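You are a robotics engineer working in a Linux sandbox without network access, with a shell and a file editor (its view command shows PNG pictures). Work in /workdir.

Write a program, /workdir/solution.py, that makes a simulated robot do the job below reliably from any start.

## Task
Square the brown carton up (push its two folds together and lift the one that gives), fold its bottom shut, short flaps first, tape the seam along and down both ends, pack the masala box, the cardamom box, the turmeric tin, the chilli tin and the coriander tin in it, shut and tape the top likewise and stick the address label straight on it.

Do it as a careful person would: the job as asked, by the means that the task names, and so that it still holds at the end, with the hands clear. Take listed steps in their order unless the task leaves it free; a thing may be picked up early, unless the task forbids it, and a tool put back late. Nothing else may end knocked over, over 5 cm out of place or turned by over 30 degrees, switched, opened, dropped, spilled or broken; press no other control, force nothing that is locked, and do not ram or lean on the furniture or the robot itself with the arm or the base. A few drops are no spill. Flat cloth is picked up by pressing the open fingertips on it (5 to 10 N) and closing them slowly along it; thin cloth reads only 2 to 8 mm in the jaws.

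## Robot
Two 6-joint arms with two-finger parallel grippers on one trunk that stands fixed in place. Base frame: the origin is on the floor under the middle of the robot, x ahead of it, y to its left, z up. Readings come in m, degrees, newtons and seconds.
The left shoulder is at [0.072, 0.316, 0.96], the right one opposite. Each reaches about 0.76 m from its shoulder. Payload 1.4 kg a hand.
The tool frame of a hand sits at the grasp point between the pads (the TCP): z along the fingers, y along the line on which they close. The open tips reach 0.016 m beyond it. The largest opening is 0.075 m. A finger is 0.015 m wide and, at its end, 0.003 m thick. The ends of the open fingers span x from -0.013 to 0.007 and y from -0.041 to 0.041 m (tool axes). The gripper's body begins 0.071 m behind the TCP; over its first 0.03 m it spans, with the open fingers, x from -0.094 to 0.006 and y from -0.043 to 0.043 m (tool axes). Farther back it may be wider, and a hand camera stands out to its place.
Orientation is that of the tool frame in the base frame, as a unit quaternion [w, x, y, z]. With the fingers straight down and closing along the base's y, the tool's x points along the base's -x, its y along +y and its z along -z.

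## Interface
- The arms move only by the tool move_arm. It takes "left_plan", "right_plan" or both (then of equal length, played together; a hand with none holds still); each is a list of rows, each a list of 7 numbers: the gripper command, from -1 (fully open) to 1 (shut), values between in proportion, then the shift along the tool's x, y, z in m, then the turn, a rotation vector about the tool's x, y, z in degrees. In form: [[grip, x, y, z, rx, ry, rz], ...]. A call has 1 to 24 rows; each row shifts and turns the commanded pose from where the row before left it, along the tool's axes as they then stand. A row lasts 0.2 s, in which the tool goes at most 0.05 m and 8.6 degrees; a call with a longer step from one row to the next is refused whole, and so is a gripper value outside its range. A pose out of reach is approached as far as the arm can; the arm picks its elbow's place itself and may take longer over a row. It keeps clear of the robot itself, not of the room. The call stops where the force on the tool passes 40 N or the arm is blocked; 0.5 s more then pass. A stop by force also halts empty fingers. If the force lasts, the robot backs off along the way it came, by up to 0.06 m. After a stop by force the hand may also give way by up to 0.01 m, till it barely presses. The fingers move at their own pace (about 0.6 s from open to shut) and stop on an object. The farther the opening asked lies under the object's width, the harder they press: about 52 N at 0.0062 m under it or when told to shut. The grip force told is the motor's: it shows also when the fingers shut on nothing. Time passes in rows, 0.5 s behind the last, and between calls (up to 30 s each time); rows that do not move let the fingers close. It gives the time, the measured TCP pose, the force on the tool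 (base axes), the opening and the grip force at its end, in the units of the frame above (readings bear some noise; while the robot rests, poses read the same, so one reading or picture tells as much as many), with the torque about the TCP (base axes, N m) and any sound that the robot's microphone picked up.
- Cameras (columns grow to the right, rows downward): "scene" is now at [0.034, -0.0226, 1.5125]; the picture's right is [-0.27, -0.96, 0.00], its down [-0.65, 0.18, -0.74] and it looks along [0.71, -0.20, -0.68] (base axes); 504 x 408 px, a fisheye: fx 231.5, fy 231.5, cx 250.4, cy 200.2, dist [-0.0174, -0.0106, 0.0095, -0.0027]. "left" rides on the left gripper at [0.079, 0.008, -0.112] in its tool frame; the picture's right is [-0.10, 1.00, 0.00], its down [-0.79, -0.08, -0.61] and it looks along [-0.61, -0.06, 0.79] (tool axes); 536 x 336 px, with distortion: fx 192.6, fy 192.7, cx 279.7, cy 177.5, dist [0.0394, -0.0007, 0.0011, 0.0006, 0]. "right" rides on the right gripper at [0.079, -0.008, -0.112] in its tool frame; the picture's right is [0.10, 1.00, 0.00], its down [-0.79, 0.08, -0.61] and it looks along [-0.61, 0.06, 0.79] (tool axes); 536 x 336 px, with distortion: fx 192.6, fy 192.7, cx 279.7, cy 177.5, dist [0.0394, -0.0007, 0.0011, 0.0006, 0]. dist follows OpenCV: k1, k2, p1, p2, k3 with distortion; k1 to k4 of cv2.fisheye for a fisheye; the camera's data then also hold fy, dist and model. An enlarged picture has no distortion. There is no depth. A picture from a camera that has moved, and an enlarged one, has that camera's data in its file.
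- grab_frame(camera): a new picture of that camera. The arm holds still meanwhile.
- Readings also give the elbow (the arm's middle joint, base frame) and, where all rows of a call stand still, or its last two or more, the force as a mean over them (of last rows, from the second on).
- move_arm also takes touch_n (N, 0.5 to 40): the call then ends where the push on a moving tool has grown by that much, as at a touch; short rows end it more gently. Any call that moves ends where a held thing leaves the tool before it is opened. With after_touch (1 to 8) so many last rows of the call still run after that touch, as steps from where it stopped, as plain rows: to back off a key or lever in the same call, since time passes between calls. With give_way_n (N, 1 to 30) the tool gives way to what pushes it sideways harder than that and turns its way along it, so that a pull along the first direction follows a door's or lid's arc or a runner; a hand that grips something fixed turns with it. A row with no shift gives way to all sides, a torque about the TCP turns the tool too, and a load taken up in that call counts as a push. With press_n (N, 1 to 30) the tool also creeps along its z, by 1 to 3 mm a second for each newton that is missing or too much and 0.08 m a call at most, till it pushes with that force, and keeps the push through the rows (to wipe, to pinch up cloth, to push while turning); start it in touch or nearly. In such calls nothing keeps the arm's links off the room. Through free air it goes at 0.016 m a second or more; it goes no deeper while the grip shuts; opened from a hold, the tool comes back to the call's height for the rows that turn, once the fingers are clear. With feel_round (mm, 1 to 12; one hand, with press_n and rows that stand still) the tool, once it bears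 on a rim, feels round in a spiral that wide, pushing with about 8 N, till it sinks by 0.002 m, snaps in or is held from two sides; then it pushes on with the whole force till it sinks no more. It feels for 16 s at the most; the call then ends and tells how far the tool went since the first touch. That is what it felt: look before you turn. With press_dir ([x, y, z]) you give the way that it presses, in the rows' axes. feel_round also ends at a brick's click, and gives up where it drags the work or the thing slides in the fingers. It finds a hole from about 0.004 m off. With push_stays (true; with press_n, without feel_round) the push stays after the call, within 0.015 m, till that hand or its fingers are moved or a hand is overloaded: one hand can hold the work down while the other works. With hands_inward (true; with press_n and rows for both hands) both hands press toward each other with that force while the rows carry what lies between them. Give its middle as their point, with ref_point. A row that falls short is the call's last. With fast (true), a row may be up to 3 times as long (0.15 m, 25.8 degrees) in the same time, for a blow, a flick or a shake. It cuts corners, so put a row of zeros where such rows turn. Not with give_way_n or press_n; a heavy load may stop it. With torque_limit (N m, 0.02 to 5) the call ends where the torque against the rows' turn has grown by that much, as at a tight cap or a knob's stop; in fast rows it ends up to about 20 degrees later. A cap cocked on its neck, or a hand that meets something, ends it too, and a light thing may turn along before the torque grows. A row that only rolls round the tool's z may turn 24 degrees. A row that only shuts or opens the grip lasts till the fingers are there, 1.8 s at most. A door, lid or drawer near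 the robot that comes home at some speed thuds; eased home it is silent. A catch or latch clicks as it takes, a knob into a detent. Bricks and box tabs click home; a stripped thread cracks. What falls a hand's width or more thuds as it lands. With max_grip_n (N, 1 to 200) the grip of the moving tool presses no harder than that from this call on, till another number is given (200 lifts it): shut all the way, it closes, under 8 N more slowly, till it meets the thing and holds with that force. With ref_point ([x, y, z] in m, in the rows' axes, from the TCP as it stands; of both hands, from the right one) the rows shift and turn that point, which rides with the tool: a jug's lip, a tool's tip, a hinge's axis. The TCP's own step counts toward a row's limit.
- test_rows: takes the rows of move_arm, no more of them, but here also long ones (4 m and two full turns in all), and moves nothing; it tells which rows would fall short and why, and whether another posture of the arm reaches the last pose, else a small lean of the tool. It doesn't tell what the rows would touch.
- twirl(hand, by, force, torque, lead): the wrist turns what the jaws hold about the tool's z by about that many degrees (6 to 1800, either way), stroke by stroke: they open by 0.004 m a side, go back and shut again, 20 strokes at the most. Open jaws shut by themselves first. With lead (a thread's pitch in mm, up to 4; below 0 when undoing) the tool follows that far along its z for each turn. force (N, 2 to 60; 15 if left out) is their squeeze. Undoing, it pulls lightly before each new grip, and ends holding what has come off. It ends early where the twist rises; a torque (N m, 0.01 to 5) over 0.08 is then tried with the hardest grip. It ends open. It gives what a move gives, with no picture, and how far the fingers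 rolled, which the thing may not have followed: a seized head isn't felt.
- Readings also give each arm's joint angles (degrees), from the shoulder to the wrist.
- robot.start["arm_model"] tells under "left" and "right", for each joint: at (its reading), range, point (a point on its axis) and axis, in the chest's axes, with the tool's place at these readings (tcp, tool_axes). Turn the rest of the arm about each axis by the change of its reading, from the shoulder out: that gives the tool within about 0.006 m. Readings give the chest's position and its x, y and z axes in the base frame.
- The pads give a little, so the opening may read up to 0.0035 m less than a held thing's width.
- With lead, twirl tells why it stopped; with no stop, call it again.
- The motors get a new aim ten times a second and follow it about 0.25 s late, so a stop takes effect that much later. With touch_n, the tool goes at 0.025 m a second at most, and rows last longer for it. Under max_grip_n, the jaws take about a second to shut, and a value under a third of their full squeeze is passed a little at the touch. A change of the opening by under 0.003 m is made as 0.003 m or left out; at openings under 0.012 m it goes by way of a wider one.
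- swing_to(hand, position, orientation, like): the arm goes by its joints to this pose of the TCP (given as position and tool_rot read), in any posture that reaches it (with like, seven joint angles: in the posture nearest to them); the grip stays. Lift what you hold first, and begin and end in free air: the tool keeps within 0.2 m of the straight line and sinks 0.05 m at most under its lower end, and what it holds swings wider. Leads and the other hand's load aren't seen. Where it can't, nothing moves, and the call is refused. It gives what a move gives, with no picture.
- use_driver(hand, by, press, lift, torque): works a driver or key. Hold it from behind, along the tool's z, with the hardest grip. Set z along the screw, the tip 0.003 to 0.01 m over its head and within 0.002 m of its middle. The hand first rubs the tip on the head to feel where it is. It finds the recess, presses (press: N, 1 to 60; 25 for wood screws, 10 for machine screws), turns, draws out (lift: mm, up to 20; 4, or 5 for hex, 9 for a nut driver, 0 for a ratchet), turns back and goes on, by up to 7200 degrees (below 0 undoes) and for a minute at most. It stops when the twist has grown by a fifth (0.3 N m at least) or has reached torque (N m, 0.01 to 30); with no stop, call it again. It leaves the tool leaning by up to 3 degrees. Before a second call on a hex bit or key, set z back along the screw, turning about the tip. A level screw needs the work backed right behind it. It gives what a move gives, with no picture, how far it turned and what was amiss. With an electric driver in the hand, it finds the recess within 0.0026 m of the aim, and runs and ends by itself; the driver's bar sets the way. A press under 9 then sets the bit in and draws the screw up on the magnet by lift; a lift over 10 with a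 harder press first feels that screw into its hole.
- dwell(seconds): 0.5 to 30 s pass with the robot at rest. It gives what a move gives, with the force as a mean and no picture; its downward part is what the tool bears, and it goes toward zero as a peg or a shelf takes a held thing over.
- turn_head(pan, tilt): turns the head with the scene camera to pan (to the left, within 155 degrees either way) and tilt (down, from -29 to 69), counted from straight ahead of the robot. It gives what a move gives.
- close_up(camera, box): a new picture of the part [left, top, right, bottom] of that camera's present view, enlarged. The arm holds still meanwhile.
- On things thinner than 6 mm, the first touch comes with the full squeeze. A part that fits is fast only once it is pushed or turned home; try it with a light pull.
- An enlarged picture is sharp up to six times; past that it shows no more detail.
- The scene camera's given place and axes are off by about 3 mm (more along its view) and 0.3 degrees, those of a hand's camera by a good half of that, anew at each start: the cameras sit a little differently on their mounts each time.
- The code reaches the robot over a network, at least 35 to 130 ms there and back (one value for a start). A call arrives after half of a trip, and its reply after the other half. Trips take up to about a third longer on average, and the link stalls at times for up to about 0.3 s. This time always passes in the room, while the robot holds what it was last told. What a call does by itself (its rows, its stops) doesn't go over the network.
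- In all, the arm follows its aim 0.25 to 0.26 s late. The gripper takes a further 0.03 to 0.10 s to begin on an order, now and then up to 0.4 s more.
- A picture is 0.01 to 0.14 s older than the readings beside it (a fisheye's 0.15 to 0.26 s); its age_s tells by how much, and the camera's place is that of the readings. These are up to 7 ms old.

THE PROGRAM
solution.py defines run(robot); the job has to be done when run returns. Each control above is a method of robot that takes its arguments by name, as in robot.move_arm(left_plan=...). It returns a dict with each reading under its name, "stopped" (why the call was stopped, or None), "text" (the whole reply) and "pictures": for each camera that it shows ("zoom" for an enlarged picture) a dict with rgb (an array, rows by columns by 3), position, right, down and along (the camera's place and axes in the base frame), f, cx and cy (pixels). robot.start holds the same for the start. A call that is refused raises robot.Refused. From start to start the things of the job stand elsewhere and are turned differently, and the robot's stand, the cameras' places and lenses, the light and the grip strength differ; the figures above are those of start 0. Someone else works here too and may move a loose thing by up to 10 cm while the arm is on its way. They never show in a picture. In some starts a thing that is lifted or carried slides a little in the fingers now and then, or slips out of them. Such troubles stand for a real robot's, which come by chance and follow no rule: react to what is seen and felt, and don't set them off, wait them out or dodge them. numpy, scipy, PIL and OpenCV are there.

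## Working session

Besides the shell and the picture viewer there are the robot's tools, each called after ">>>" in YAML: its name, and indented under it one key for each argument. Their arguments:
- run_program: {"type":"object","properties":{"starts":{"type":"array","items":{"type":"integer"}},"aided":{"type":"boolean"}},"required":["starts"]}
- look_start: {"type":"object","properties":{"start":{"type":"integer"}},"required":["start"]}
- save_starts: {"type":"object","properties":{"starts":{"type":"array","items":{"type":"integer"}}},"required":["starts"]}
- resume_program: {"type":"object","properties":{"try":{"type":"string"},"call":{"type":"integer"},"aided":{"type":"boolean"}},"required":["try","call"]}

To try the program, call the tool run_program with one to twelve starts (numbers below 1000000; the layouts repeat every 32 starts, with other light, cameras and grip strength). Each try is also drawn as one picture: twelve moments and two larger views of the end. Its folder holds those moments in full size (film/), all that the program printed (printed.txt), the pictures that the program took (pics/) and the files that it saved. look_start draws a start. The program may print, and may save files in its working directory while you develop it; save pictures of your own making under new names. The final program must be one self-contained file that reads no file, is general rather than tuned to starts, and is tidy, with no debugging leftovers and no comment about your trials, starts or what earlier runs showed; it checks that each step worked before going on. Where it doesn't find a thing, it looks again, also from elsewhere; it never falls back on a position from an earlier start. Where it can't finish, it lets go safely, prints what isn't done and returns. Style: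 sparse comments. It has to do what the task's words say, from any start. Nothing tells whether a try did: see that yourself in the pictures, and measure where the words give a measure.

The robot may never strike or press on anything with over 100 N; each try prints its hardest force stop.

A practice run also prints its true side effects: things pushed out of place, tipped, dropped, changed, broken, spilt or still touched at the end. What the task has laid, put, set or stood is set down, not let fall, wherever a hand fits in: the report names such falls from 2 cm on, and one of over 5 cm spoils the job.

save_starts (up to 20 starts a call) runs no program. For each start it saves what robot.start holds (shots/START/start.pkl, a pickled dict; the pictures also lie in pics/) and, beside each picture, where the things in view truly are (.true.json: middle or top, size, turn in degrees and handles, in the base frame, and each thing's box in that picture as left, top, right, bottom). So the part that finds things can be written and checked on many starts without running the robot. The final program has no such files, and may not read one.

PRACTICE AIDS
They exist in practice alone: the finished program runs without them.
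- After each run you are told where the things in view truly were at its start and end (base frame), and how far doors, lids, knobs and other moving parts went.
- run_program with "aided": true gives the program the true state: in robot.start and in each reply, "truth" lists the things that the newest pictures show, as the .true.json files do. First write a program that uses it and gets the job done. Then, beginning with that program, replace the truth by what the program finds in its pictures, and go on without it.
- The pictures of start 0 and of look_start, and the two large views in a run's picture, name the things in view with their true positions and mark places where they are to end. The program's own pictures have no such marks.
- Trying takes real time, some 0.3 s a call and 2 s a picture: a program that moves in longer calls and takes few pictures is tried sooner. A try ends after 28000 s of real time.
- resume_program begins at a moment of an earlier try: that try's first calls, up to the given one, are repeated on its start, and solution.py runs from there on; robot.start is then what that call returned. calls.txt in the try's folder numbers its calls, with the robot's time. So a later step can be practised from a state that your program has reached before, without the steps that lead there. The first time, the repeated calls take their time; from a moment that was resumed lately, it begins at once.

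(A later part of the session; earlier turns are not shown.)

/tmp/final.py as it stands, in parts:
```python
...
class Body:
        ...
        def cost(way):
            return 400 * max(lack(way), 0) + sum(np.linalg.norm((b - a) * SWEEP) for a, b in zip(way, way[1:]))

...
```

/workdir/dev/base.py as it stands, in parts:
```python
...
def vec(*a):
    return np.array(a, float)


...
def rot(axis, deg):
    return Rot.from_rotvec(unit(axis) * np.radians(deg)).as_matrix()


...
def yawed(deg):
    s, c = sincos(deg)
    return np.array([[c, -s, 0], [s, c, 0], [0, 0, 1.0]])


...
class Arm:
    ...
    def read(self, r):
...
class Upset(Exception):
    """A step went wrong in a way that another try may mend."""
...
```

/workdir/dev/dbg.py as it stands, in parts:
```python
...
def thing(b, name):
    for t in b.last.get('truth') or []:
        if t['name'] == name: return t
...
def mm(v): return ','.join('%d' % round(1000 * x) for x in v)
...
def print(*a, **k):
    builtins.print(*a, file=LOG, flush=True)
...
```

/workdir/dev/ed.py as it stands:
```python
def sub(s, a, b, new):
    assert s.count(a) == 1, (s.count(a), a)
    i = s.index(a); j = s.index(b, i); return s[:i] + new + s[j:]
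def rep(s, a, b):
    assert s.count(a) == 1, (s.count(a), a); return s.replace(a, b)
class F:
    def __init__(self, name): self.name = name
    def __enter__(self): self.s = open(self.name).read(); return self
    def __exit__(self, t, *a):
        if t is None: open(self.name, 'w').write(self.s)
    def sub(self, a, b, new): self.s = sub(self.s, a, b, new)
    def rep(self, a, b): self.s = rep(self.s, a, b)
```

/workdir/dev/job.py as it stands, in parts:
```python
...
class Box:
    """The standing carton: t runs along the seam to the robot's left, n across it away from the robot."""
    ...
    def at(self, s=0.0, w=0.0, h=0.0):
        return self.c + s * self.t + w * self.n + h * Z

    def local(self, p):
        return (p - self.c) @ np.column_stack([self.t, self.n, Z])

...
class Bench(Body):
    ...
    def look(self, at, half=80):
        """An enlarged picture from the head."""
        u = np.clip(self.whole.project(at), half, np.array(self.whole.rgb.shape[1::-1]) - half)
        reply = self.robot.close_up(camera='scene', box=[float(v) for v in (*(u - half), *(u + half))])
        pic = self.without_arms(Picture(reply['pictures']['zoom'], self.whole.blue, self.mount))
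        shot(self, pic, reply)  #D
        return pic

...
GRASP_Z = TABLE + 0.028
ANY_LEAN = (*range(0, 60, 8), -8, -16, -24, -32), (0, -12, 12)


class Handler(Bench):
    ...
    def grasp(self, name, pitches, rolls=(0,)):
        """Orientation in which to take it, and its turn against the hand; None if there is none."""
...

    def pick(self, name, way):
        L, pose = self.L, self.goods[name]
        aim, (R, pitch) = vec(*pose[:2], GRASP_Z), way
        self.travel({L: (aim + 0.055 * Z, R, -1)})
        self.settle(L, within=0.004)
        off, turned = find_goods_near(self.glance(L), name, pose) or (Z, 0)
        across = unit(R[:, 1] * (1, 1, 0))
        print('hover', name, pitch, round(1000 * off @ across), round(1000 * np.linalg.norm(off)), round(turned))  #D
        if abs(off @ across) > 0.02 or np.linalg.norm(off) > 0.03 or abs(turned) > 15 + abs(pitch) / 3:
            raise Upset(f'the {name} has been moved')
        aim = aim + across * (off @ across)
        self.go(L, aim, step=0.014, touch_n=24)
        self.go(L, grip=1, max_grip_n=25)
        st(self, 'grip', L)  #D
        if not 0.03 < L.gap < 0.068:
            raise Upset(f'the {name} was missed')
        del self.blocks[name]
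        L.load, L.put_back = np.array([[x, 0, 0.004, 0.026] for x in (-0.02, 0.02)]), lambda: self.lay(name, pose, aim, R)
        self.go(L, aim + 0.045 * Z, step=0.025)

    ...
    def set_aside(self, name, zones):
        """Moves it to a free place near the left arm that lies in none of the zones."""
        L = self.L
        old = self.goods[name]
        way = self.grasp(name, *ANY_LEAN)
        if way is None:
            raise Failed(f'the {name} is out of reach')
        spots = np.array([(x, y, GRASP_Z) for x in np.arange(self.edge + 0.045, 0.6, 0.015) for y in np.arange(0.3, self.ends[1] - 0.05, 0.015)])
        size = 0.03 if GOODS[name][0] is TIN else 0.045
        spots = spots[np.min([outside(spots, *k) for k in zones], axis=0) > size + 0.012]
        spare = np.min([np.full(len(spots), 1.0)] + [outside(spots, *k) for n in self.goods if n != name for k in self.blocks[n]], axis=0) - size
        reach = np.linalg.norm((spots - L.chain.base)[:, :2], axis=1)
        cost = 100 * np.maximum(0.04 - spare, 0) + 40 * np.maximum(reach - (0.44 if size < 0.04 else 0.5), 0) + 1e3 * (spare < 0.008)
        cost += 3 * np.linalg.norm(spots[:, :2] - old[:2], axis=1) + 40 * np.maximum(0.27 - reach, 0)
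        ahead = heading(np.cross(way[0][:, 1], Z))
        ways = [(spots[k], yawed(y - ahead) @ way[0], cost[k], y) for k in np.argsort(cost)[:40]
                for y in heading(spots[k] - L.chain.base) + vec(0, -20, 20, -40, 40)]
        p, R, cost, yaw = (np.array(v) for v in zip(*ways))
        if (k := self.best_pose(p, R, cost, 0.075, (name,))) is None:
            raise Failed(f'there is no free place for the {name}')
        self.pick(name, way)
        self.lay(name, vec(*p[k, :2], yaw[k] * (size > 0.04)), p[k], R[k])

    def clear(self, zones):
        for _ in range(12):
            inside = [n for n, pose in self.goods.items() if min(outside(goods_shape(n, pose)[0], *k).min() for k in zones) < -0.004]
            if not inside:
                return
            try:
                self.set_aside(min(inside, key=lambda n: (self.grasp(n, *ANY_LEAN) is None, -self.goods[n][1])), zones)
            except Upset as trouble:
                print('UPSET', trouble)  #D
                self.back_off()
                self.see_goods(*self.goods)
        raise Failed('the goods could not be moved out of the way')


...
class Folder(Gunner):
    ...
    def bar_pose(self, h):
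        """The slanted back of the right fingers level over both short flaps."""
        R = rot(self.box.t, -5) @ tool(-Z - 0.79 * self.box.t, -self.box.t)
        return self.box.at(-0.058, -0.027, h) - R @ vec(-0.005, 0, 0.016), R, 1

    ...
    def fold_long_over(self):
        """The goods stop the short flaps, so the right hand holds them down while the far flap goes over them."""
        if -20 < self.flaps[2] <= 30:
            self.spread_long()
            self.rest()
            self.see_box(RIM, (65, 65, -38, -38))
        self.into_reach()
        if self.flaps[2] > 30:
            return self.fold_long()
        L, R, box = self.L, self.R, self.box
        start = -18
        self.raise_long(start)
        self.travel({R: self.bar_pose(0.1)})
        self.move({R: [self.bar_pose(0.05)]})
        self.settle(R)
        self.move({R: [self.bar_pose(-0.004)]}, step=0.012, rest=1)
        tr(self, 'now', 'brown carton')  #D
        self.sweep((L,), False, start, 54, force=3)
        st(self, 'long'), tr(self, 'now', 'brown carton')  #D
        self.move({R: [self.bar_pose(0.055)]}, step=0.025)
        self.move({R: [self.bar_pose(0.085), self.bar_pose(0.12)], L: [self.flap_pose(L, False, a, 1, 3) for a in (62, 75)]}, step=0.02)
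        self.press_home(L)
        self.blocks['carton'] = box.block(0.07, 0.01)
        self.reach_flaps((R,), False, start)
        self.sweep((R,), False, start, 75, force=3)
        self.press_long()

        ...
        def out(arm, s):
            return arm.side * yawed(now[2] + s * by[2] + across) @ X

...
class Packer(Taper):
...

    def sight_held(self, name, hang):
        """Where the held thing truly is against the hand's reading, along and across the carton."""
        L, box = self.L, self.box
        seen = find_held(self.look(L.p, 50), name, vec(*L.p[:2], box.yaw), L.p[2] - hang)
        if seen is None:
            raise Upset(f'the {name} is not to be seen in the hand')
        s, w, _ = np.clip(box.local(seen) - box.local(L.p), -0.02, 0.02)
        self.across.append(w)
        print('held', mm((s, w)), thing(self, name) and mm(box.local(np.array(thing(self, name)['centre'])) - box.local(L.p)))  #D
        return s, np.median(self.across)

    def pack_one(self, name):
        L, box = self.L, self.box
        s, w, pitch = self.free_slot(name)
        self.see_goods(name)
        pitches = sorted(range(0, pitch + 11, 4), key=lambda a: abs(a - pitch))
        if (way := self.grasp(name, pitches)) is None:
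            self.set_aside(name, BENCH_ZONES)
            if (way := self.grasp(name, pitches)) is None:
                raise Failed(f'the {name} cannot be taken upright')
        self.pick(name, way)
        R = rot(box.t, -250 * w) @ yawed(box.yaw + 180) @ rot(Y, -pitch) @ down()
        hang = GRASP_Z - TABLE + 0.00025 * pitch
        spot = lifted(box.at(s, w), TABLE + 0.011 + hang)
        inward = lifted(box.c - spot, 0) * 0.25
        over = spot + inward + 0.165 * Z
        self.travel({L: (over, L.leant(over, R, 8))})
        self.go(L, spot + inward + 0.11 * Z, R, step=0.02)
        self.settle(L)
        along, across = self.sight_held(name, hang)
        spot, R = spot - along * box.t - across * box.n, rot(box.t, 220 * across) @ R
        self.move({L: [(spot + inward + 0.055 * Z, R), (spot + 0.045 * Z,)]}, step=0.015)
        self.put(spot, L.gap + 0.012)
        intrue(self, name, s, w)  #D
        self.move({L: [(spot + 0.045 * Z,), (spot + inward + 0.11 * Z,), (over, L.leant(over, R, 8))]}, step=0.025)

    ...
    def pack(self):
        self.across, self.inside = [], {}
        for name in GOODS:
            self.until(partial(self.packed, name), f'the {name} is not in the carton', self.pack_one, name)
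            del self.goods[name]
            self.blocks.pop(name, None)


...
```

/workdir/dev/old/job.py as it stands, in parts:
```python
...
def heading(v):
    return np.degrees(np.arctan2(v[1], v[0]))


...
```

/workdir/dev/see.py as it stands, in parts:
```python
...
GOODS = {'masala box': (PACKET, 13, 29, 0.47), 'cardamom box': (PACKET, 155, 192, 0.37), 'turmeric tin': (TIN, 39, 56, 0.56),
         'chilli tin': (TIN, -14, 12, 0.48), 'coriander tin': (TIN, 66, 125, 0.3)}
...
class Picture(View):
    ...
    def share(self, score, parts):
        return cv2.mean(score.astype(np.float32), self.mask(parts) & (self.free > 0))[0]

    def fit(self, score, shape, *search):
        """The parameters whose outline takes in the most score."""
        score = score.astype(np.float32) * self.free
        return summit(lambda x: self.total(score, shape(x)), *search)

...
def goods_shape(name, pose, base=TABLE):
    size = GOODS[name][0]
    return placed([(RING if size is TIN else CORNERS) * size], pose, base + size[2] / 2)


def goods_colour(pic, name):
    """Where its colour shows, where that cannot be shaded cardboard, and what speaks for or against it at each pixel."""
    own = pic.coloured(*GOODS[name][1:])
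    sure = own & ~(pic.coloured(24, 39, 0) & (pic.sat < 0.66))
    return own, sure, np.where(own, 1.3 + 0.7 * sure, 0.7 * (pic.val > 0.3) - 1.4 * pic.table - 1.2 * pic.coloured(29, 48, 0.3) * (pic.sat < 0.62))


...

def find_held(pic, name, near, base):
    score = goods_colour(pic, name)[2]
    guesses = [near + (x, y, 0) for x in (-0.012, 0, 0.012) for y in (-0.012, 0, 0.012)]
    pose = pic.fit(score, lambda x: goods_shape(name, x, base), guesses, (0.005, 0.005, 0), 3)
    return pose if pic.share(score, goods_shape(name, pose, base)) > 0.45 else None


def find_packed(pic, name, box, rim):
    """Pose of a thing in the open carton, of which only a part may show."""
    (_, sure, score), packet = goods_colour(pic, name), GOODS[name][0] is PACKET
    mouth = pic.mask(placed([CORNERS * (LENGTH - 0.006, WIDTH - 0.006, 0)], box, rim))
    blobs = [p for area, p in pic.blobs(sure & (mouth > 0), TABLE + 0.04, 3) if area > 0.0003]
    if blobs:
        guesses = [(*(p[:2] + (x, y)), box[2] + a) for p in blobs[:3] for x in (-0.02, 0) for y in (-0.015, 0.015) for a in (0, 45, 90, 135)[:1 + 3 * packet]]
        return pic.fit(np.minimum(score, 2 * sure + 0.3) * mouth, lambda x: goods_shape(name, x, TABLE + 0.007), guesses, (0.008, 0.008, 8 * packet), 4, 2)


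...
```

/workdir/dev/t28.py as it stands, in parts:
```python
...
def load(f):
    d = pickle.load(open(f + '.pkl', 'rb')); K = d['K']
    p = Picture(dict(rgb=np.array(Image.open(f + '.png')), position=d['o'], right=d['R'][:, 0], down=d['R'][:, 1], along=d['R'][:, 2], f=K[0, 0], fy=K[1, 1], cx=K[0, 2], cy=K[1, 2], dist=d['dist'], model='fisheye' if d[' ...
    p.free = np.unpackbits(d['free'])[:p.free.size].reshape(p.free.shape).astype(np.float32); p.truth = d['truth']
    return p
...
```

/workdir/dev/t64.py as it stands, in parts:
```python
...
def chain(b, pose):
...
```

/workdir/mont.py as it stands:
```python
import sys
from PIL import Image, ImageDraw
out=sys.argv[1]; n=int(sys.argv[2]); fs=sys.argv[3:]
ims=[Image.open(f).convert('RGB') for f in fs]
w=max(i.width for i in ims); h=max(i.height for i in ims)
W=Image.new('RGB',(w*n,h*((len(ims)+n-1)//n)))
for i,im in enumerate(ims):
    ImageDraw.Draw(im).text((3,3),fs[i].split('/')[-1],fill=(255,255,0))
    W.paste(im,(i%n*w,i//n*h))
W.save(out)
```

```bash
cd /workdir/dev; python3 - <<'EOF'
from ed import *
with F('job.py') as f:
    f.rep("ANY_LEAN = (*range(0, 60, 8), -8, -16, -24, -32), (0, -12, 12)\n","")
    f.rep("way = self.grasp(name, *ANY_LEAN)","way = self.any_grasp(name)")
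    f.rep("self.grasp(n, *ANY_LEAN)","self.any_grasp(n)")
    f.rep("""    def pick(self, name, way):""","""    def any_grasp(self, name):
        return self.grasp(name, range(0, 60, 8), (0, -12, 12)) or self.grasp(name, range(0, -40, -8), (0, -20, 20))

    def pick(self, name, way):""")
    f.rep("self.bar_pose(-0.004)","self.bar_pose(-0.013)")
    f.rep("""        ways = [(spots[k], yawed(y - ahead) @ way[0], cost[k], y) for k in np.argsort(cost)[:40]
                for y in heading(spots[k] - L.chain.base) + vec(0, -20, 20, -40, 40)]""",
"""        ways = [(spots[k], yawed((y := heading(spots[k] - L.chain.base) + a) - ahead) @ way[0], cost[k] + 3 * (abs(a) > 40), y)
                for k in np.argsort(cost)[:70] for a in (0, -20, 20, -40, 40, -80, 80)]""")
EOF
cd ..; ./lg2 137 129 '== pack' 14; echo; ./lg2 137 128 '== shut_bottom' 150 | grep -v '^seen\|^same' | sed '/== tape_seam/q' | head -75
```

```text
== pack @501 t=1086 cpu=106
 T: bc 473,87/-30 btf=-36 ltf=112 rtf=120
short [([ 0.057, -0.01 , -0.022]), ([-0.066, -0.011, -0.027])]
 T: bc 473,87/-30 btf=-36 ftf=-35 ltf=58 rtf=62
seen box 436,22 150,0,-10,45,-37,-38 err 1,1 0.2 90
AGAIN moved
 T: bc 473,87/-30 btf=-36 ltf=116 rtf=116
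short [([ 0.056, -0.008, -0.024]), ([-0.063, -0.02 , -0.028])]
 T: bc 473,87/-30 btf=-36 ftf=-35 ltf=61 rtf=64
seen box 436,22 150,0,16,45,-37,-38 err 1,1 0.5 90
 raised l t1180 475,97,907 e 7,10,-4 F 0,11,5 
 raised r t1180 395,-51,911 e -8,-12,-7 F -7,-10,2 
 T: bc 478,85/-32 ltf=61 rtf=64
 T: bc 478,85/-32 btf=-14 ftf=-13 ltf=87 rtf=84

== shut_bottom @243 t=570 cpu=63
gun hover (([-1., -1., -0.]), (0.7))
 gun r t587 329,-210,768 e 0,-1,1 F -2,-1,2 gap 21.7
roll -60,25 0 at -63,4,30 F 0,-2,-1 err 3,4,0 true -58,-151,-135 
 [t=600.1] STOP stopped in row 13 (right hand): the force on the tool changed by as much as was asked
touch 0 err 4,4,0 true -58,-143,-167
roll -60,40 0 at -65,4,41 F 0,0,-7 err 4,5,-1 true -58,-151,-126 
sight 3,2,0 0.99 err 4,5,-1 true -58,-151,-126
 pin l t619 375,45,929 e 34,-26,23 F 1,0,20 gap 74.1
raised [0. 0.]
roll -150,-28 0 at -153,0,-28 F -7,6,-2 err 7,7,-6 true -145,6,-33 
roll -150,-40 0 at -154,0,-38 F -5,4,-2 err 9,5,-5 true -144,5,-43 
roll -124,-40 0 9 -1 at -102,5,-39 F -13,2,-2 err -4,0,-1 true -125,4,-40 rip
roll -124,-28 0 9 -1 at -95,1,-29 F -8,-1,-6 err -3,2,-1 true -124,4,-30 
roll -124,-8 0 1 -1 at -116,-1,-7 F -6,4,-2 err 4,3,-4 true -122,6,-11 
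roll -124,22 5 0 -1 at -130,9,28 F 1,0,-7 err 4,3,-5 true -132,17,24 
roll -114,24 12 at -112,-5,26 F -5,4,-1 err 5,1,-5 true -112,0,21 
roll -105,22 12 at -107,-3,22 F -4,4,-2 err 5,2,-5 true -107,3,17 
 [t=639.0] heard: snap, rip
roll -105,12 12 1 7 at -100,-5,11 F -2,-1,6 err 2,4,0 true -98,4,11 snap, rip
roll -50,12 15 1 7 at -49,3,12 F -2,2,5 err 2,4,0 true -46,9,11 rip
 pin l t659 474,68,926 e 4,-32,36 F -1,0,20 gap 39.5
roll 20,12 34 1 7 at 23,6,13 F -1,4,5 err 2,1,0 true 20,7,11 rip, rip
roll 65,12 54 1 7 at 69,1,13 F -1,1,6 err 0,0,0 true 63,-1,12 rip
roll 80,12 54 1 7 at 83,1,12 F -2,-3,2 err -1,0,0 true 76,-1,12 rip
roll 89,12 54 1 7 at 92,-1,12 F -3,-3,2 err 1,-1,1 true 86,-4,13 
roll 98,12 54 1 7 at 101,0,13 F -2,-3,2 err 0,-1,-1 true 95,-3,12 rip
roll 107,12 54 1 7 at 112,-1,13 F -2,-2,3 err 1,1,0 true 107,-3,13 
roll 116,12 54 1 7 at 120,-1,13 F -2,-2,2 err 0,0,-3 true 114,-4,11 
roll 125,12 54 1 7 at 152,-6,-21 F -3,-4,-5 err 2,2,-4 true 148,-8,-25 
roll 124,-16 54 -7 1 at 109,-12,-14 F 3,0,-2 err 7,4,-5 true 130,-12,-20 
roll 124,-32 54 -7 1 at 108,-6,-28 F 6,0,-2 err 6,3,-6 true 128,-7,-34 rip
roll 124,-41 54 -7 1 at 108,-3,-37 F 6,-1,-2 err 6,3,-7 true 128,-4,-44 rip
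 [t=685.7] heard: snap
roll 124,-41 19 -1.5 at 117,7,-30 F 1,3,-5 err 8,0,-5 true 138,3,-35 snap
roll 145,50 10 at 144,2,59 F 0,-4,-8 err 10,1,-5 true 167,-3,54 
 laid r t715 328,-211,768 e 1,-2,2 F 0,0,-2 gap 21.7
raised [0. 0.]
taped [0.31 0.29 0.3 0.3 0.31 0.32 0.32] 0.19
AGAIN the seam is not taped
gun hover (([-1., -1., -0.]), (-0.4))
 gun r t743 326,-209,767 e -1,1,0 F -1,-1,3 gap 21.7
roll -60,25 0 at -65,1,30 F 0,-1,-1 err 5,16,-3 true -58,-143,-138 
 [t=756.5] STOP stopped in row 13 (right hand): the force on the tool changed by as much as was asked
touch -2 err 6,17,-1 true -64,-131,-166
roll -60,40 0 at -63,4,42 F 0,0,-7 err 5,14,-3 true -57,-141,-126 
sight 5,11,-2 0.98 err 6,13,-3 true -56,-142,-126
 pin l t772 368,48,932 e 7,-7,12 F -5,4,21 gap 74.5
raised [0. 0.]
 [t=776.3] heard: thud
 [t=776.3] STOP stopped in row 11 (right hand): the held thing left the tool
UPSET lay_tape stopped in row 11 (right hand): the held thing left the tool; the commanded pose is now the measured one
raised [0. 0.69]
taped [0.22 0.3 0.3 0.3 0.31 0.31 0.32] 0.2
AGAIN the seam is not taped
 pinch l t809 477,79,897 e 21,19,-9 F 5,12,3 
 pinch r t809 405,-70,908 e -17,-19,-11 F -10,-14,5 
 T: bc 484,68,866/148
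 steered l t813 449,203,895 e 28,20,-12 F 6,7,1 
 steered r t813 374,55,907 e -18,-25,-18 F -7,-13,4 
 T: bc 459,190,866/146
AGAIN the tape gun is not in its place
 drawn r t848 361,-227,815 e 1,-2,0 F 4,1,-1 
AGAIN the tape gun is not in its place
gun move [ 0.428 -0.234 141.225] [ 0.375 -0.225 -40. ] 1 -4.81 1.0
gun hover (([ 4., -2., 0.]), (-0.9))
 gun r t868 501,-274,766 e -1,-1,0 F -3,0,2 gap 21.7
 laid r t884 301,-183,766 e 2,1,1 F 0,0,-2 gap 21.7
 pinch l t912 444,205,898 e 23,20,-9 F 7,15,3 
 pinch r t912 370,60,905 e -21,-24,-20 F -9,-16,5 
 steered l t915 468,90,898 e 21,20,-9 F 0,14,3 
 steered r t915 404,-62,902 e -14,-17,-18 F -1,-8,3 
gun hover (([-0., -0., -0.]), (0.2))
 gun r t940 324,-204,768 e 0,-1,1 F 0,0,3 gap 21.7
roll -60,25 0 at -66,1,27 F 0,-1,-2 err 5,4,-2 true -60,-155,-140 
```

```bash
cd /workdir; cat dev/t77.py; python3 dev/t77.py 137; python3 dev/t77.py 133
```

```text
import glob, re, sys
for f in sorted(glob.glob(f'/workdir/runs/{sys.argv[1]}_*/log.txt')):
    top = False
    for l in open(f):
        if '== turn_over' in l: top = True
        if l.startswith('seen box'): seen = l.split('err')[-1].split()[0]
        m = re.match(r'roll (\S+) (.*) at (\S+) F (\S+) err (\S+) true (\S+)(.*)', l)
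        if not m: continue
        at, tr = (int(m[k].split(',')[0]) for k in (3, 6))
        if m[1] == '-150,-40': free = tr - at
        if m[1] == '-124,-28': wall, tw = at, tr
        if m[1] == '-124,-8': light = at
        if m[1] == '-101,12':
            sh = max(min(wall + 113, 20), -10); bias = 3 if top else -3
            print(f[-12:-8], 'top' if top else 'bot', 'seen', seen, 'free', free + bias, 'wall', wall, 'light', light, 'shift', sh, 'at', at, 'landed', tr + bias, 'without', tr + bias - sh, 'S' * ('snap' in m[7]))
t110 bot seen -4,2 free 6 wall -98 light -119 shift 15 at -96 landed -85 without -100 S
t111 bot seen -4,3 free 6 wall -111 light -125 shift 2 at -96 landed -91 without -93 
t112 bot seen -5,2 free 6 wall -103 light -120 shift 10 at -97 landed -86 without -96 S
t112 bot seen -5,5 free 5 wall -109 light -126 shift 4 at -96 landed -91 without -95 
t113 bot seen -6,2 free 7 wall -99 light -116 shift 14 at -97 landed -82 without -96 S
t113 bot seen -4,2 free 6 wall -108 light -124 shift 5 at -96 landed -90 without -95 
t113 top seen 1,-1 free 4 wall -106 light -115 shift 7 at -97 landed -103 without -110 
t115 bot seen -4,3 free 3 wall -112 light -123 shift 1 at -96 landed -97 without -98 
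t115 top seen 1,-1 free 4 wall -111 light -124 shift 2 at -99 landed -97 without -99 
t116 bot seen -4,2 free 7 wall -106 light -122 shift 7 at -98 landed -93 without -100 
t116 top seen 1,-1 free 5 wall -110 light -124 shift 3 at -102 landed -102 without -105 
t117 bot seen -3,3 free 7 wall -105 light -120 shift 8 at -95 landed -89 without -97 S
t117 bot seen -3,4 free 10 wall -118 light -128 shift -5 at -97 landed -98 without -93 
t117 top seen 3,-2 free 7 wall -117 light -127 shift -4 at -96 landed -98 without -94 
t118 bot seen -5,1 free 6 wall -109 light -124 shift 4 at -97 landed -95 without -99 
t118 top seen 2,-3 free 0 wall -110 light -124 shift 3 at -96 landed -94 without -97 
t119 bot seen -3,2 free 4 wall -100 light -117 shift 13 at -95 landed -85 without -98 S
t119 bot seen -1,4 free 4 wall -112 light -124 shift 1 at -97 landed -98 without -99 
t119 top seen 0,0 free 5 wall -111 light -123 shift 2 at -98 landed -99 without -101 
t120 bot seen -4,3 free 5 wall -114 light -122 shift -1 at -96 landed -98 without -97 
t120 top seen 1,-2 free 4 wall -114 light -124 shift -1 at -96 landed -99 without -98 
t138 bot seen -3,3 free 4 wall -106 light -122 shift 7 at -97 landed -91 without -98 
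t138 bot seen -1,5 free 3 wall -109 light -122 shift 4 at -95 landed -95 without -99 
```

```bash
cd /workdir; cat > dev/t77.py <<'EOF'
import glob, re, sys
for f in sorted(glob.glob(f'/workdir/runs/{sys.argv[1]}_*/log.txt')):
    top = False; out = []
    for l in open(f):
        if '== turn_over' in l: top = True
        if l.startswith('seen box'): seen = l.split('err')[-1].split()[0]
        m = re.match(r'roll (\S+) (.*) at (\S+) F (\S+) err (\S+) true (\S+)(.*)', l)
        if not m: continue
        if m[1] in ('-124,-28', '-124,22', '-114,24', '-105,22', '-105,12', '-94,12', '-101,12', '-101,22'): out.append(m[6] + 'S' * ('snap' in m[7]))
        if m[1] == '-50,12': print(f[-11:-8], 'top' if top else 'bot', 'seen', seen, ' '.join(out), 'S' * ('snap' in m[7])); out = []
EOF
python3 dev/t77.py 137; python3 dev/t77.py 133
```

```text
121 bot seen -3,3 -121,-3,-31 -125,3,26 -106,-10,24 -102,-8,19 -99,-9,12 
121 top seen 1,-1 -127,4,-33 -129,9,24 -110,-5,18 -107,-2,19 -104,-3,11 
122 bot seen -4,3 -123,0,-33 -129,7,24 -110,-4,20 -103,-4,17 -98,-8,11S 
122 bot seen -4,3 -122,1,-36 -126,6,21 -110,-5,14 -104,-3,14 -104,-1,11 
122 top seen 1,-2 -128,4,-32 -129,5,23 -111,-5,18 -110,-3,18 -105,-7,12 
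123 bot seen -5,4 -122,-1,-30 -122,2,25 -104,-8,21 -101,-6,21 -97,-9,12 
123 top seen 0,-1 -127,0,-33 -130,6,25 -112,-7,19 -107,-4,17 -104,-5,11 
125 bot seen -4,4 -121,-3,-34 -126,2,24 -108,-7,21 -101,-5,20 -97,-10,12 
125 top seen 2,-1 -128,5,-33 -129,4,22 -114,-4,18 -110,-1,19 -106,-2,11 
127 bot seen -5,3 -122,-2,-29 -122,4,28 -102,-8,24 -96,-5,21 -94,-8,11 
127 top seen 1,-1 -129,4,-32 -131,5,24 -111,-4,21 -107,-4,17 -102,-3,12 
128 bot seen -4,2 -124,4,-30 -132,17,24 -112,0,21 -107,3,17 -98,4,11S 
128 bot seen -1,4 -123,2,-30 -128,10,26 -113,-3,23 -105,-1,19 -99,-4,11 
128 top seen 0,0 -127,-1,-36 -139,8,21 -123,-9,18 -119,-7,16 -128,-23,-8 -109,1,12 
129 bot seen -3,4 -120,-1,-31 -128,5,28 -109,-4,23 -104,-6,20 -99,-9,11 
129 top seen 0,0 -127,3,-41 -136,8,23 -118,-4,14 -116,-4,13 -129,-23,-9 -107,10,12 
131 bot seen -5,4 -123,4,-35 -125,11,20 -111,-1,17 -103,1,17 -104,3,10 
131 top seen 1,-1 -126,4,-37 -133,9,19 -112,-2,12 -110,-1,15 -107,-1,13 
132 bot seen -3,2 -121,2,-32 -125,7,25 -105,-2,24 -103,0,20 -99,-5,11 
132 top seen 1,-1 -127,3,-35 -130,4,21 -112,-6,16 -106,-4,16 -103,-3,11 
133 bot seen -4,2 -122,-3,-31 -126,8,24 -106,-4,19 -101,-1,16 -99,-5,11 
133 top seen 2,-1 -128,4,-33 -131,6,19 -114,-3,18 -109,-2,17 -105,-2,11 
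110 bot seen -4,2 -123,-1,-31 -127,7,27 -85,-2,22 -82,-7,12S 
111 bot seen -4,3 -123,-1,-34 -124,10,26 -94,-1,18 -88,-3,11 
112 bot seen -5,2 -123,0,-30 -122,6,27 -87,-3,21 -83,-5,11S 
112 bot seen -5,5 -121,0,-31 -124,5,26 -94,-5,19 -88,-3,11 
113 bot seen -6,2 -122,-1,-28 -132,4,24 -90,-4,18 -79,-6,11S 
113 bot seen -4,2 -122,-1,-30 -125,5,25 -95,-5,19 -87,-6,12 
113 top seen 1,-1 -128,2,-35 -144,5,23 -110,-6,17 -106,-6,11 
115 bot seen -4,3 -122,-1,-31 -126,4,24 -98,-5,16 -94,-6,12 
115 top seen 1,-1 -125,0,-32 -129,1,22 -103,-5,16 -100,-8,11 
116 bot seen -4,2 -123,-1,-30 -129,5,29 -93,-2,19 -90,-6,14 
116 top seen 1,-1 -127,8,-39 -132,10,19 -103,3,12 -105,7,12 
117 bot seen -3,3 -121,0,-32 -125,6,27 -91,-1,19 -86,-6,11S 
117 bot seen -3,4 -120,2,-32 -121,8,28 -98,0,18 -95,-4,11 
117 top seen 3,-2 -128,5,-31 -130,5,24 -105,-3,16 -101,-5,11 
118 bot seen -5,1 -121,-3,-32 -126,1,24 -95,-4,19 -92,-7,11 
118 top seen 2,-3 -127,2,-34 -133,2,23 -103,-6,16 -97,-3,11 
119 bot seen -3,2 -123,1,-29 -127,7,26 -87,-3,20 -82,-5,12S 
119 bot seen -1,4 -123,1,-31 -127,7,27 -96,-2,21 -95,-4,11 
119 top seen 0,0 -126,2,-34 -134,9,26 -105,0,17 -102,-4,13 
120 bot seen -4,3 -124,4,-33 -127,9,27 -101,-1,20 -95,1,11 
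120 top seen 1,-2 -128,5,-33 -133,7,25 -106,-4,17 -102,-7,11 
138 bot seen -3,3 -123,-4,-32 -126,3,28 -93,-3,21 -88,-6,13 
138 bot seen -1,5 -120,-1,-27 -122,3,26 -98,-4,20 -92,-7,12 
```

```bash
cd /workdir; ./lg2 137 131 '== crease_flaps' 22; ./lg2 137 131 '== spread_flaps' 60 'reached\|^seen' | sed '/== pack/q'; ./lg2 137 121 '== shut_top' 70 | grep -B3 -A8 'out of reach'; cat runs/137_start131/printed.txt | head; ls runs/137_start131 | grep -v '^p[0-9]\|mark'
```

```text
== crease_flaps @174 t=377 cpu=34
 T: bbf=-4 bc 477,84,866/150 lbf=117 rbf=116
short [([ 0.062, -0.011, -0.023]), ([-0.064, -0.012, -0.022])]
 T: bbf=-4 bc 477,84,866/150 lbf=60 rbf=60
seen box 436,18 150,2,71,49,-2,-4 err 0,-1 0.5 90
 astride r t424 518,-38,920 e -1,2,1 F -6,-4,0 gap 74.4
 astride r t426 512,-35,903 e 0,1,-1 F 5,3,4 gap 65.4
 astride r t426 505,-33,891 e 1,-1,1 F 6,1,8 gap 59.7
 [t=429.1] STOP stopped in row 1 (right hand): the force on the tool passed its limit at 40 N 
 nip r t429 521,-41,892 e 0,0,0 F -7,-3,4 gap 7.8
squeeze 25.1
 T: bbf=-4 bc 464,88,867/152 lbf=172
 T: bbf=-4 bc 472,80,866/150 lbf=116 rbf=59
seen box 432,15 150,0,90,90,-2,-4 err -2,1 0.2 90
 astride r t454 335,49,917 e -4,-6,-1 F 2,2,5 gap 75.0
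 astride r t455 345,48,906 e -2,-4,2 F -1,0,5 gap 66.0
 astride r t456 350,46,893 e -4,-2,3 F -2,0,5 gap 60.0
 nip r t459 337,56,891 e 2,-3,1 F 3,2,7 gap 8.1
squeeze 31.7
 T: bbf=-4 bc 481,82,866/151 rbf=172
 T: bbf=-4 bc 478,85,866/150 
seen box 437,20 150,0,90,90,-2,-2 err -3,1 0.2 90
== spread_flaps @402 t=883 cpu=72
slot masala box -57,-33 1000
hover masala box 20 5 6 0
 grip l t892 322,544,767 e 1,1,-1 F 0,-1,1 gap 46.8
held 6,-2 7,-2,-10
 put l t908 471,-28,785 e -5,1,3 F -1,1,2 gap 46.8
 inside masala box 3,1,0 1 1
slot cardamom box -57,33 12
hover cardamom box 20 3 4 -2
 grip l t929 583,367,767 e 2,-1,-1 F -2,0,1 gap 47.4
held 3,4 3,-1,-11
 put l t943 500,27,785 e -1,2,1 F -1,-1,1 gap 47.4
 inside cardamom box -2,2,-1 -2 0
slot turmeric tin 74,-33 56
hover turmeric tin 4 2 5 0
 grip l t963 412,469,765 e 3,2,-3 F -3,-2,1 gap 52.2
held 7,0 9,-1,-6
 put l t976 356,35,787 e -5,5,11 F 2,2,26 gap 52.2
 inside turmeric tin 2,5,2 74 0
slot chilli tin 74,33 6
hover chilli tin 4 4 6 0
 grip l t996 508,473,767 e 3,0,-1 F -1,-1,0 gap 52.5
held 2,1 3,-1,-5
 put l t1008 389,82,783 e -8,5,3 F -3,3,9 gap 52.5
 inside chilli tin 8,-1,2 55 0
slot coriander tin 22,0 4
hover coriander tin 32 3 4 0
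 grip l t1030 622,490,770 e -2,-2,2 F 2,0,1 gap 52.2
 put l t1037 474,437,769 e 2,2,5 F -1,-1,3 gap 52.2
hover coriander tin 16 1 3 0
 grip l t1046 467,433,765 e -5,-2,-3 F -1,0,1 gap 52.2
held 7,-16 -3,-2,-6
 put l t1059 431,24,780 e -4,1,2 F 0,0,3 gap 52.2
 inside coriander tin -12,-3,10 71 46
== pack @512 t=1070 cpu=85
same grip 0.93
same grip 0.94
 laid r t1280 331,-218,767 e 0,-2,1 F 0,-1,1 gap 21.7
 [t=1281.9] right hand out of reach, approached as far as the arm can: row 1 (row 1: the arm can't take that pose from this posture; short by 0.0 m and 3.0 degrees)
UPSET lay_tape right hand out of reach, approached as far as the arm can
seen box 435,3 154,0,90,90,90,90 err 2,-2 -0.2 90
raised [0. 0.]
taped [0.36 0.34 0.34 0.33 0.34 0.33 0.34] 0.19
== tape_seam2 @612 t=1294 cpu=88
gun move [ 0.375 -0.244 309.75 ] [ 0.486 -0.329 2.15 ] 0 1.0 1.0
gun hover (([ 4., -1., 0.]), (-0.1))
 gun r t1306 306,-189,768 e 1,0,2 F 2,-1,3 gap 21.7
 laid r t1316 403,-351,769 e 1,0,4 F -1,0,-3 gap 21.7
calls.txt
film
film.png
log.txt
pics
printed.txt
solution.py
```

```bash
cd /workdir; for r in 133 137; do for d in runs/${r}_*; do echo -n "${d##*start}: "; grep '^held [-0-9]' $d/log.txt | python3 -c "
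import sys
print(' | '.join('%d,%d'%(int(l.split()[1].split(',')[0])-int(l.split()[2].split(',')[0]),int(l.split()[1].split(',')[1])-int(l.split()[2].split(',')[1]))+' ('+l.split()[2]+')' for l in sys.stdin if 'None' not in l))"; done; done;  python3 mont.py /tmp/m.png 3 $(ls runs/137_start131/*sight_held.png | tail -1) $(ls runs/137_start132/*sight_held.png | tail -1) $(ls runs/137_start131/*see_box.png | awk -F/p '$2>="'$(basename $(ls runs/137_start131/*sight_held.png | tail -1) | cut -c2-4)'"' | head -1)
```

```text
110: 
111: -1,-1 (8,-2,-13) | -2,6 (2,0,-9) | -1,-1 (9,0,-9) | 1,1 (11,1,-10) | -3,2 (10,0,-8)
112: 2,1 (4,-1,-11) | 0,3 (0,3,-14) | 0,0 (5,0,-10)
113: 1,0 (6,-4,-12) | -1,4 (1,-1,-13) | 0,1 (2,-2,-9) | 0,1 (2,0,-9) | -3,2 (8,-1,-8)
114: 
115: 2,0 (9,-2,-13) | -1,7 (3,2,-13) | 1,1 (1,0,-8) | 1,2 (-4,1,-9) | 1,4 (7,1,-10)
116: 0,0 (7,-1,-12) | -1,5 (4,-1,-11) | 0,0 (9,1,-8) | 1,1 (9,2,-8) | -4,1 (11,1,-8)
117: -7,8 (18,-1,-7) | -2,5 (6,1,-12) | -1,2 (6,-3,-10) | 0,2 (7,0,-11) | -6,3 (8,-2,-7)
118: -3,1 (18,-2,-10) | -5,6 (12,0,-7) | -4,1 (15,0,-5) | -1,2 (9,1,-7) | -3,1 (15,0,-9)
119: -1,1 (11,-4,-10) | 2,1 (10,1,-17) | -2,0 (13,0,-8) | 0,2 (10,0,-9) | -1,2 (13,-1,-11)
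120: 4,-3 (-3,1,-16) | 2,0 (6,2,-15) | -1,-1 (1,1,-10) | 0,2 (0,2,-9) | -1,1 (1,2,-12)
138: 
121: 0,-1 (5,-1,-13) | 0,4 (4,2,-13) | -2,-1 (2,0,-12) | -3,2 (7,2,-4) | -4,2 (10,1,-7)
122: 17,-10 (3,-3,-15) | -3,5 (8,0,-6) | -1,-2 (8,-1,-9) | 0,1 (9,0,-8) | -2,2 (9,0,-9)
123: 0,0 (13,-1,-11) | 0,5 (4,1,-10) | -1,2 (5,0,-8) | 0,1 (7,0,-10) | -2,3 (9,0,-9)
125: 0,-1 (10,-4,-12) | 2,2 (2,0,-18) | 1,0 (7,-2,-14) | 3,0 (7,0,-12) | -1,2 (17,-1,-12)
126: 
127: 9,-1 (7,-2,-14) | -1,10 (6,0,-11) | -4,1 (9,0,-3) | 0,3 (8,-2,-7) | -5,3 (17,-3,-9)
128: 2,-1 (11,-2,-14) | 1,5 (7,0,-16) | 2,-2 (-8,0,-15) | 1,1 (10,1,-9) | 1,1 (13,-1,-14)
129: 0,3 (6,-2,-15) | 0,10 (8,1,-10) | -2,1 (1,0,-5) | -1,4 (3,2,-5) | -2,6 (4,0,-6)
130: 
131: -1,0 (7,-2,-10) | 0,5 (3,-1,-11) | -2,1 (9,-1,-6) | -1,2 (3,-1,-5) | 10,-14 (-3,-2,-6)
132: 1,-3 (6,-2,-15) | -2,4 (5,0,-11) | -1,-1 (6,-1,-11) | 0,1 (6,1,-9) | -2,2 (8,-1,-10)
133: 5,-4 (6,-2,-19) | -2,7 (12,0,-14) | 0,0 (7,0,-10) | 1,2 (5,0,-10) | -2,3 (6,-1,-10)
```

View /tmp/m.png

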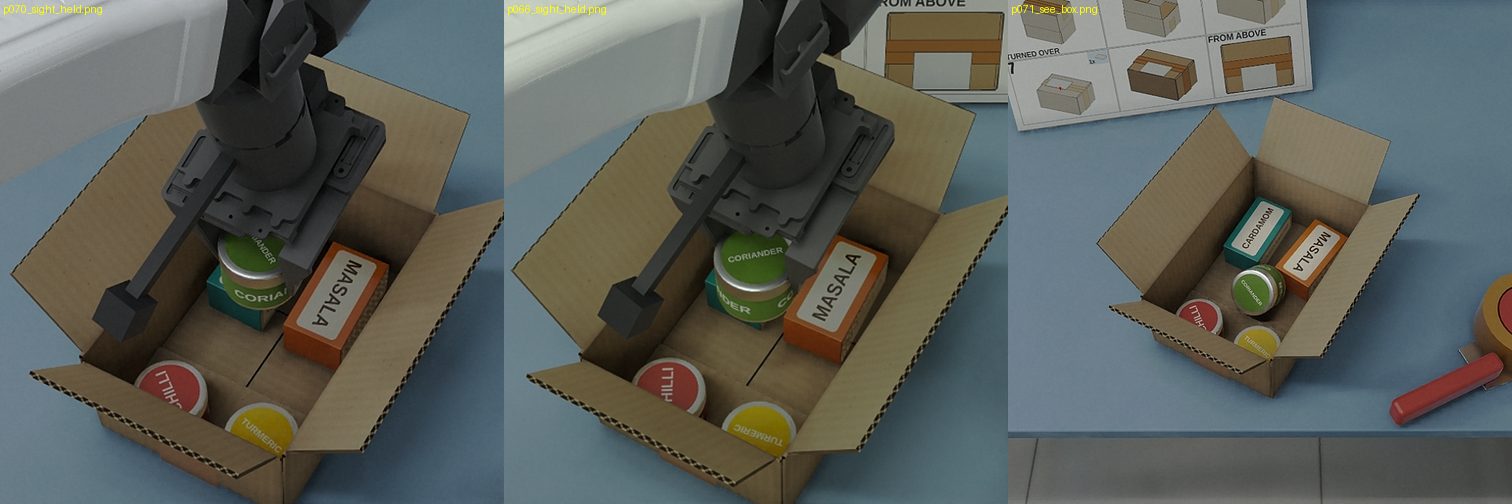

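```bash
cd /workdir/dev; python3 - <<'EOF'
from ed import *
with F('see.py') as f:
    f.sub("def find_held(pic","def find_packed(",'''def find_held(pic, name, near, base):
    """How far ahead of that pose the thing sits between the pads."""
    score = goods_colour(pic, name)[2]

    def shape(x):
        return goods_shape(name, near + x[0] * yawed(near[2])[:, 0], base)

    x = pic.fit(score, shape, [[-0.006], [0.006], [0.018]], [0.004], 3)
    return x[0] if pic.share(score, shape(x)) > 0.3 else None


''')
with F('job.py') as f:
    f.sub("    def sight_held(self","    def pack_one(",'''    def sight_held(self, name, hang):
        L = self.L
        ahead = find_held(self.look(L.p, 50), name, vec(*L.p[:2], self.box.yaw), L.p[2] - hang)
        if ahead is None:
            raise Upset(f'the {name} is not to be seen in the hand')
        print('held', mm((ahead, 0)), thing(self, name) and mm(self.box.local(np.array(thing(self, name)['centre'])) - self.box.local(L.p)))  #D
        return np.clip(ahead, -0.015, 0.022)

''')
    f.rep("""        along, across = self.sight_held(name, hang)
        spot, R = spot - along * box.t - across * box.n, rot(box.t, 220 * across) @ R
""","""        spot = spot - self.sight_held(name, hang) * box.t
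""")
    f.rep("self.across, self.inside = [], {}","self.inside = {}")
EOF
cat > t90.py <<'EOF'
from t28 import *
for d in sorted(glob.glob('/workdir/runs/13[37]_*')):
    L=open(d+'/log.txt').read().split('\n'); held=[]
    for l in L:
        if l.startswith('slot'): name=' '.join(l.split()[1:3])
        if l.startswith('seen box'): yaw=float(l.split()[3].split(',')[0])
        if l.startswith('held') and 'label' not in l: held.append((name,yaw,l.split()[2]))
    fs=sorted(glob.glob(d+'/p*sight_held.png'))
    if len(fs)!=len(held): continue
    out=[]
    for f,(name,yaw,t) in zip(fs,held):
        if t=='None': continue
        t=np.array(t.split(','),float)/1000; pic=load(f[:-4]); c=[k for k in pic.truth if k['name']==name][0]['centre']; B=Box(0,0,yaw,0)
        p=c-B.at(*t); pitch=dict(zip(GOODS,(22,22,3,3,15)))[name]; hang=0.028+0.00025*pitch
        x=find_held(pic,name,vec(*p[:2],yaw),p[2]-hang)
        out.append('None' if x is None else '%d(%.1f)'%(round(1000*(x-t[0])),pic.share(goods_colour(pic,name)[2],goods_shape(name,vec(*(p+x*B.t)[:2],yaw),p[2]-hang))))
    print(d[-3:],*out)
EOF
python3 t90.py
```

```text
110
111 -1(0.8) -3(0.9) -1(1.3) -1(1.3) -2(1.2)
112 1(1.2) 1(1.0) 0(1.1)
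113 1(1.1) -1(1.1) 0(1.2) 0(1.4) -3(1.2)
114
115 2(1.2) -1(0.9) 1(1.1) 2(1.3) 3(1.0)
116 0(1.2) -1(1.0) -2(0.9) 1(1.3) -2(1.1)
117 -6(1.1) -2(0.9) -1(1.2) -1(1.4) -5(1.3)
118 -3(1.0) -5(0.9) -3(1.2) -2(1.4) -4(1.2)
119 -2(1.0) 2(1.0) -1(1.2) 0(1.3) 0(1.2)
120 4(1.2) 2(1.2) 0(1.1) 2(1.3) 0(1.2)
138
121 0(1.2) 1(0.9) -1(1.1) -2(1.3) -3(1.1)
122 21(1.0) -3(1.0) 0(1.1) 1(1.4) -1(1.2)
123 1(1.1) -1(0.9) -1(1.3) 0(1.3) -2(1.2)
125 0(1.2) 2(1.1) 3(1.0) 2(1.3) -1(1.3)
126
127 15(1.0) -1(0.8) -4(1.0) -1(1.4) -4(1.2)
128 2(1.2) 2(0.9) 3(1.2) 0(1.3) 1(1.3)
129 1(1.3) 0(0.8) -1(1.2) -1(1.3) 1(1.0)
130
131 -1(1.2) 0(1.0) -1(1.2) 0(1.4) -4(1.3)
132 0(0.8) -2(1.0) 1(1.3) 0(1.3) -2(1.3)
133 5(1.2) -1(1.0) 0(1.1) 1(1.4) -1(1.2)
```

```bash
cd /workdir/dev; python3 - <<'EOF'
from ed import *
with F('see.py') as f:
    f.rep('''between the pads."""
    score = goods_colour(pic, name)[2]
''','''between the pads."""
    own, sure, score = goods_colour(pic, name)
    score[own & ~sure] = -0.3
''')
EOF
python3 t90.py | cut -d' ' -f1,2,4 | paste -s; cat > e2.py <<'EOF'
EOF
./upto stick_label 'label peeled carried'; ls ../runs/133_start117/mark* ../runs/133_start120/mark* | grep turn_box
```

```text
110	111 -2(0.9) -1(1.3)	112 0(1.2) 0(1.1)	113 0(1.2) 0(1.2)	114	115 1(1.2) 1(1.1)	116 -1(1.2) -2(0.9)	117 -6(1.1) -1(1.2)	118 -3(1.0) -3(1.2)	119 -3(1.0) -1(1.2)	120 3(1.3) 0(1.1)	138	121 -1(1.2) -1(1.1)	122 20(1.0) 0(1.1)	123 0(1.1) -1(1.3)	125 0(1.2) 3(1.0)	126	127 2(1.2) -4(1.0)	128 1(1.2) 3(1.2)	129 0(1.3) -1(1.2)	130	131 -2(1.3) -1(1.2)	132 0(0.8) 1(1.3)	133 4(1.2) 0(1.1)
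../runs/133_start117/mark_771_turn_box.pkl
../runs/133_start120/mark_675_turn_box.pkl
```

>>> resume_program:
  try: "137_start125"
  call: 659
  aided: true

```text
start 125: the program ran to its end; ended at 1601 s after 59 calls; force stops 0; side effects: none; picture: runs/138_start125/film.png
truly, at the start (base frame, m): brown carton middle [0.298, 0.12, 0.742], turned -76.0 degrees; masala box middle [0.3, 0.31, 0.758], turned 92.0 degrees; brown carton inside top [0.255, 0.109, 0.818], turned -76.0 degrees; cardamom box middle [0.491, 0.519, 0.758], turned 115.0 degrees; turmeric tin middle [0.254, 0.464, 0.76], turned -127.0 degrees; chilli tin middle [0.347, 0.406, 0.76], turned 68.0 degrees; coriander tin middle [0.534, 0.29, 0.76], turned -107.0 degrees; address label middle [0.29, -0.395, 0.815], turned -110.0 degrees; brown carton back bottom flap middle [0.249, -0.047, 0.751], turned to 0.0 degrees (shut 90.0, open 0.0); brown carton back wall middle [0.335, -0.025, 0.751], turned to 178.0 degrees (shut 90.0, open 0.0); brown carton front bottom flap middle [0.212, 0.098, 0.742], turned to 0.0 degrees (shut 90.0, open 0.0); brown carton left bottom flap middle [0.207, 0.133, 0.748], turned to 0.0 degrees (shut 90.0, open 0.0); brown carton left wall middle [0.289, 0.154, 0.748], turned to 2.0 degrees (shut 90.0, open 0.0); brown carton back top flap middle [0.421, -0.003, 0.751], turned to 0.0 degrees (shut 90.0, open 0.0); brown carton front top flap middle [0.384, 0.142, 0.742], turned to 0.0 degrees (shut 90.0, open 0.0); brown carton left top flap middle [0.372, 0.175, 0.748], turned to 0.0 degrees (shut 90.0, open 0.0)
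truly, at the end (base frame, m): brown carton middle [0.413, 0.062, 0.792], turned 34.0 degrees; masala box middle [0.521, 0.002, 0.765], turned 33.0 degrees; brown carton inside top [0.456, -0.001, 0.748], turned 34.0 degrees; cardamom box middle [0.486, 0.059, 0.765], turned 35.0 degrees; turmeric tin middle [0.416, -0.08, 0.768], turned -146.0 degrees; chilli tin middle [0.37, -0.02, 0.768], turned 82.0 degrees; address label middle [0.29, -0.395, 0.815], turned -110.0 degrees; label feeder middle [0.315, -0.403, 0.777], turned -110.0 degrees
truly, parts that move: brown carton back bottom flap turns from 90 (shut) to 0 (open) degrees: 0 at the start, -28 to 90.5 on the way, 90 at the end; brown carton back wall turns from 90 (shut) to 0 (open) degrees: 178 at the start, 45 to 178 on the way, 92.5 at the end; brown carton front bottom flap turns from 90 (shut) to 0 (open) degrees: 0 at the start, -3.6 to 90.5 on the way, 90 at the end; brown carton left bottom flap turns from 90 (shut) to 0 (open) degrees: 0 at the start, 0 to 172 on the way, 89.7 at the end; brown carton left wall turns from 90 (shut) to 0 (open) degrees: 2 at the start, 2 to 135 on the way, 87.5 at the end; brown carton back top flap turns from 90 (shut) to 0 (open) degrees: 0 at the start, -75.7 to 90.3 on the way, 90.3 at the end; brown carton front top flap turns from 90 (shut) to 0 (open) degrees: 0 at the start, -74.1 to 90.3 on the way, 90.3 at the end; brown carton left top flap turns from 90 (shut) to 0 (open) degrees: 0 at the start, -75.4 to 113.5 on the way, 90 at the end
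FAILED take_label the label has been moved
```

```bash
cd /workdir; ./lg2 138 125 . 40; python3 mont.py /tmp/m.png 3 runs/138_start125/p*pinch_label.png runs/138_start125/p*_st.png $(ls runs/137_start122/*sight_held.png | head -1); ls runs/138_start125 | grep png
```

```text
resumed after turn_box 0.0006
pinch (30, 30, -1) 0.42
label hover 1,0,-4
label hover False
UPSET peel_label () the label has been moved
pinch (30, 30, -1) 0.42
label hover 2,-1,-4
label hover 68,-14,-57
UPSET peel_label () the label has been moved
pinch (30, 30, -1) 0.42
label hover 1,-1,-4
label hover 55,-13,-48
UPSET peel_label () the label has been moved
pinch (30, 30, -1) 0.42
label hover 2,-3,-4
label hover 52,-12,-46
UPSET peel_label () the label has been moved
FAILED take_label the label has been moved
 T: bc 413,62/34
film.png
p001_see_feeder.png
p002_pinch_label.png
p003_pinch_label.png
p004_see_feeder.png
p005_pinch_label.png
p006_pinch_label.png
p007_see_feeder.png
p008_pinch_label.png
p009_pinch_label.png
p010_see_feeder.png
p011_pinch_label.png
p012_pinch_label.png
p013_stages.pngTraceback (most recent call last):
  File "/workdir/mont.py", line 4, in <module>
    ims=[Image.open(f).convert('RGB') for f in fs]
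         ~~~~~~~~~~^^^
    fp = builtins.open(filename, "rb")
FileNotFoundError: [Errno 2] No such file or directory: 'runs/138_start125/p*_st.png'
```

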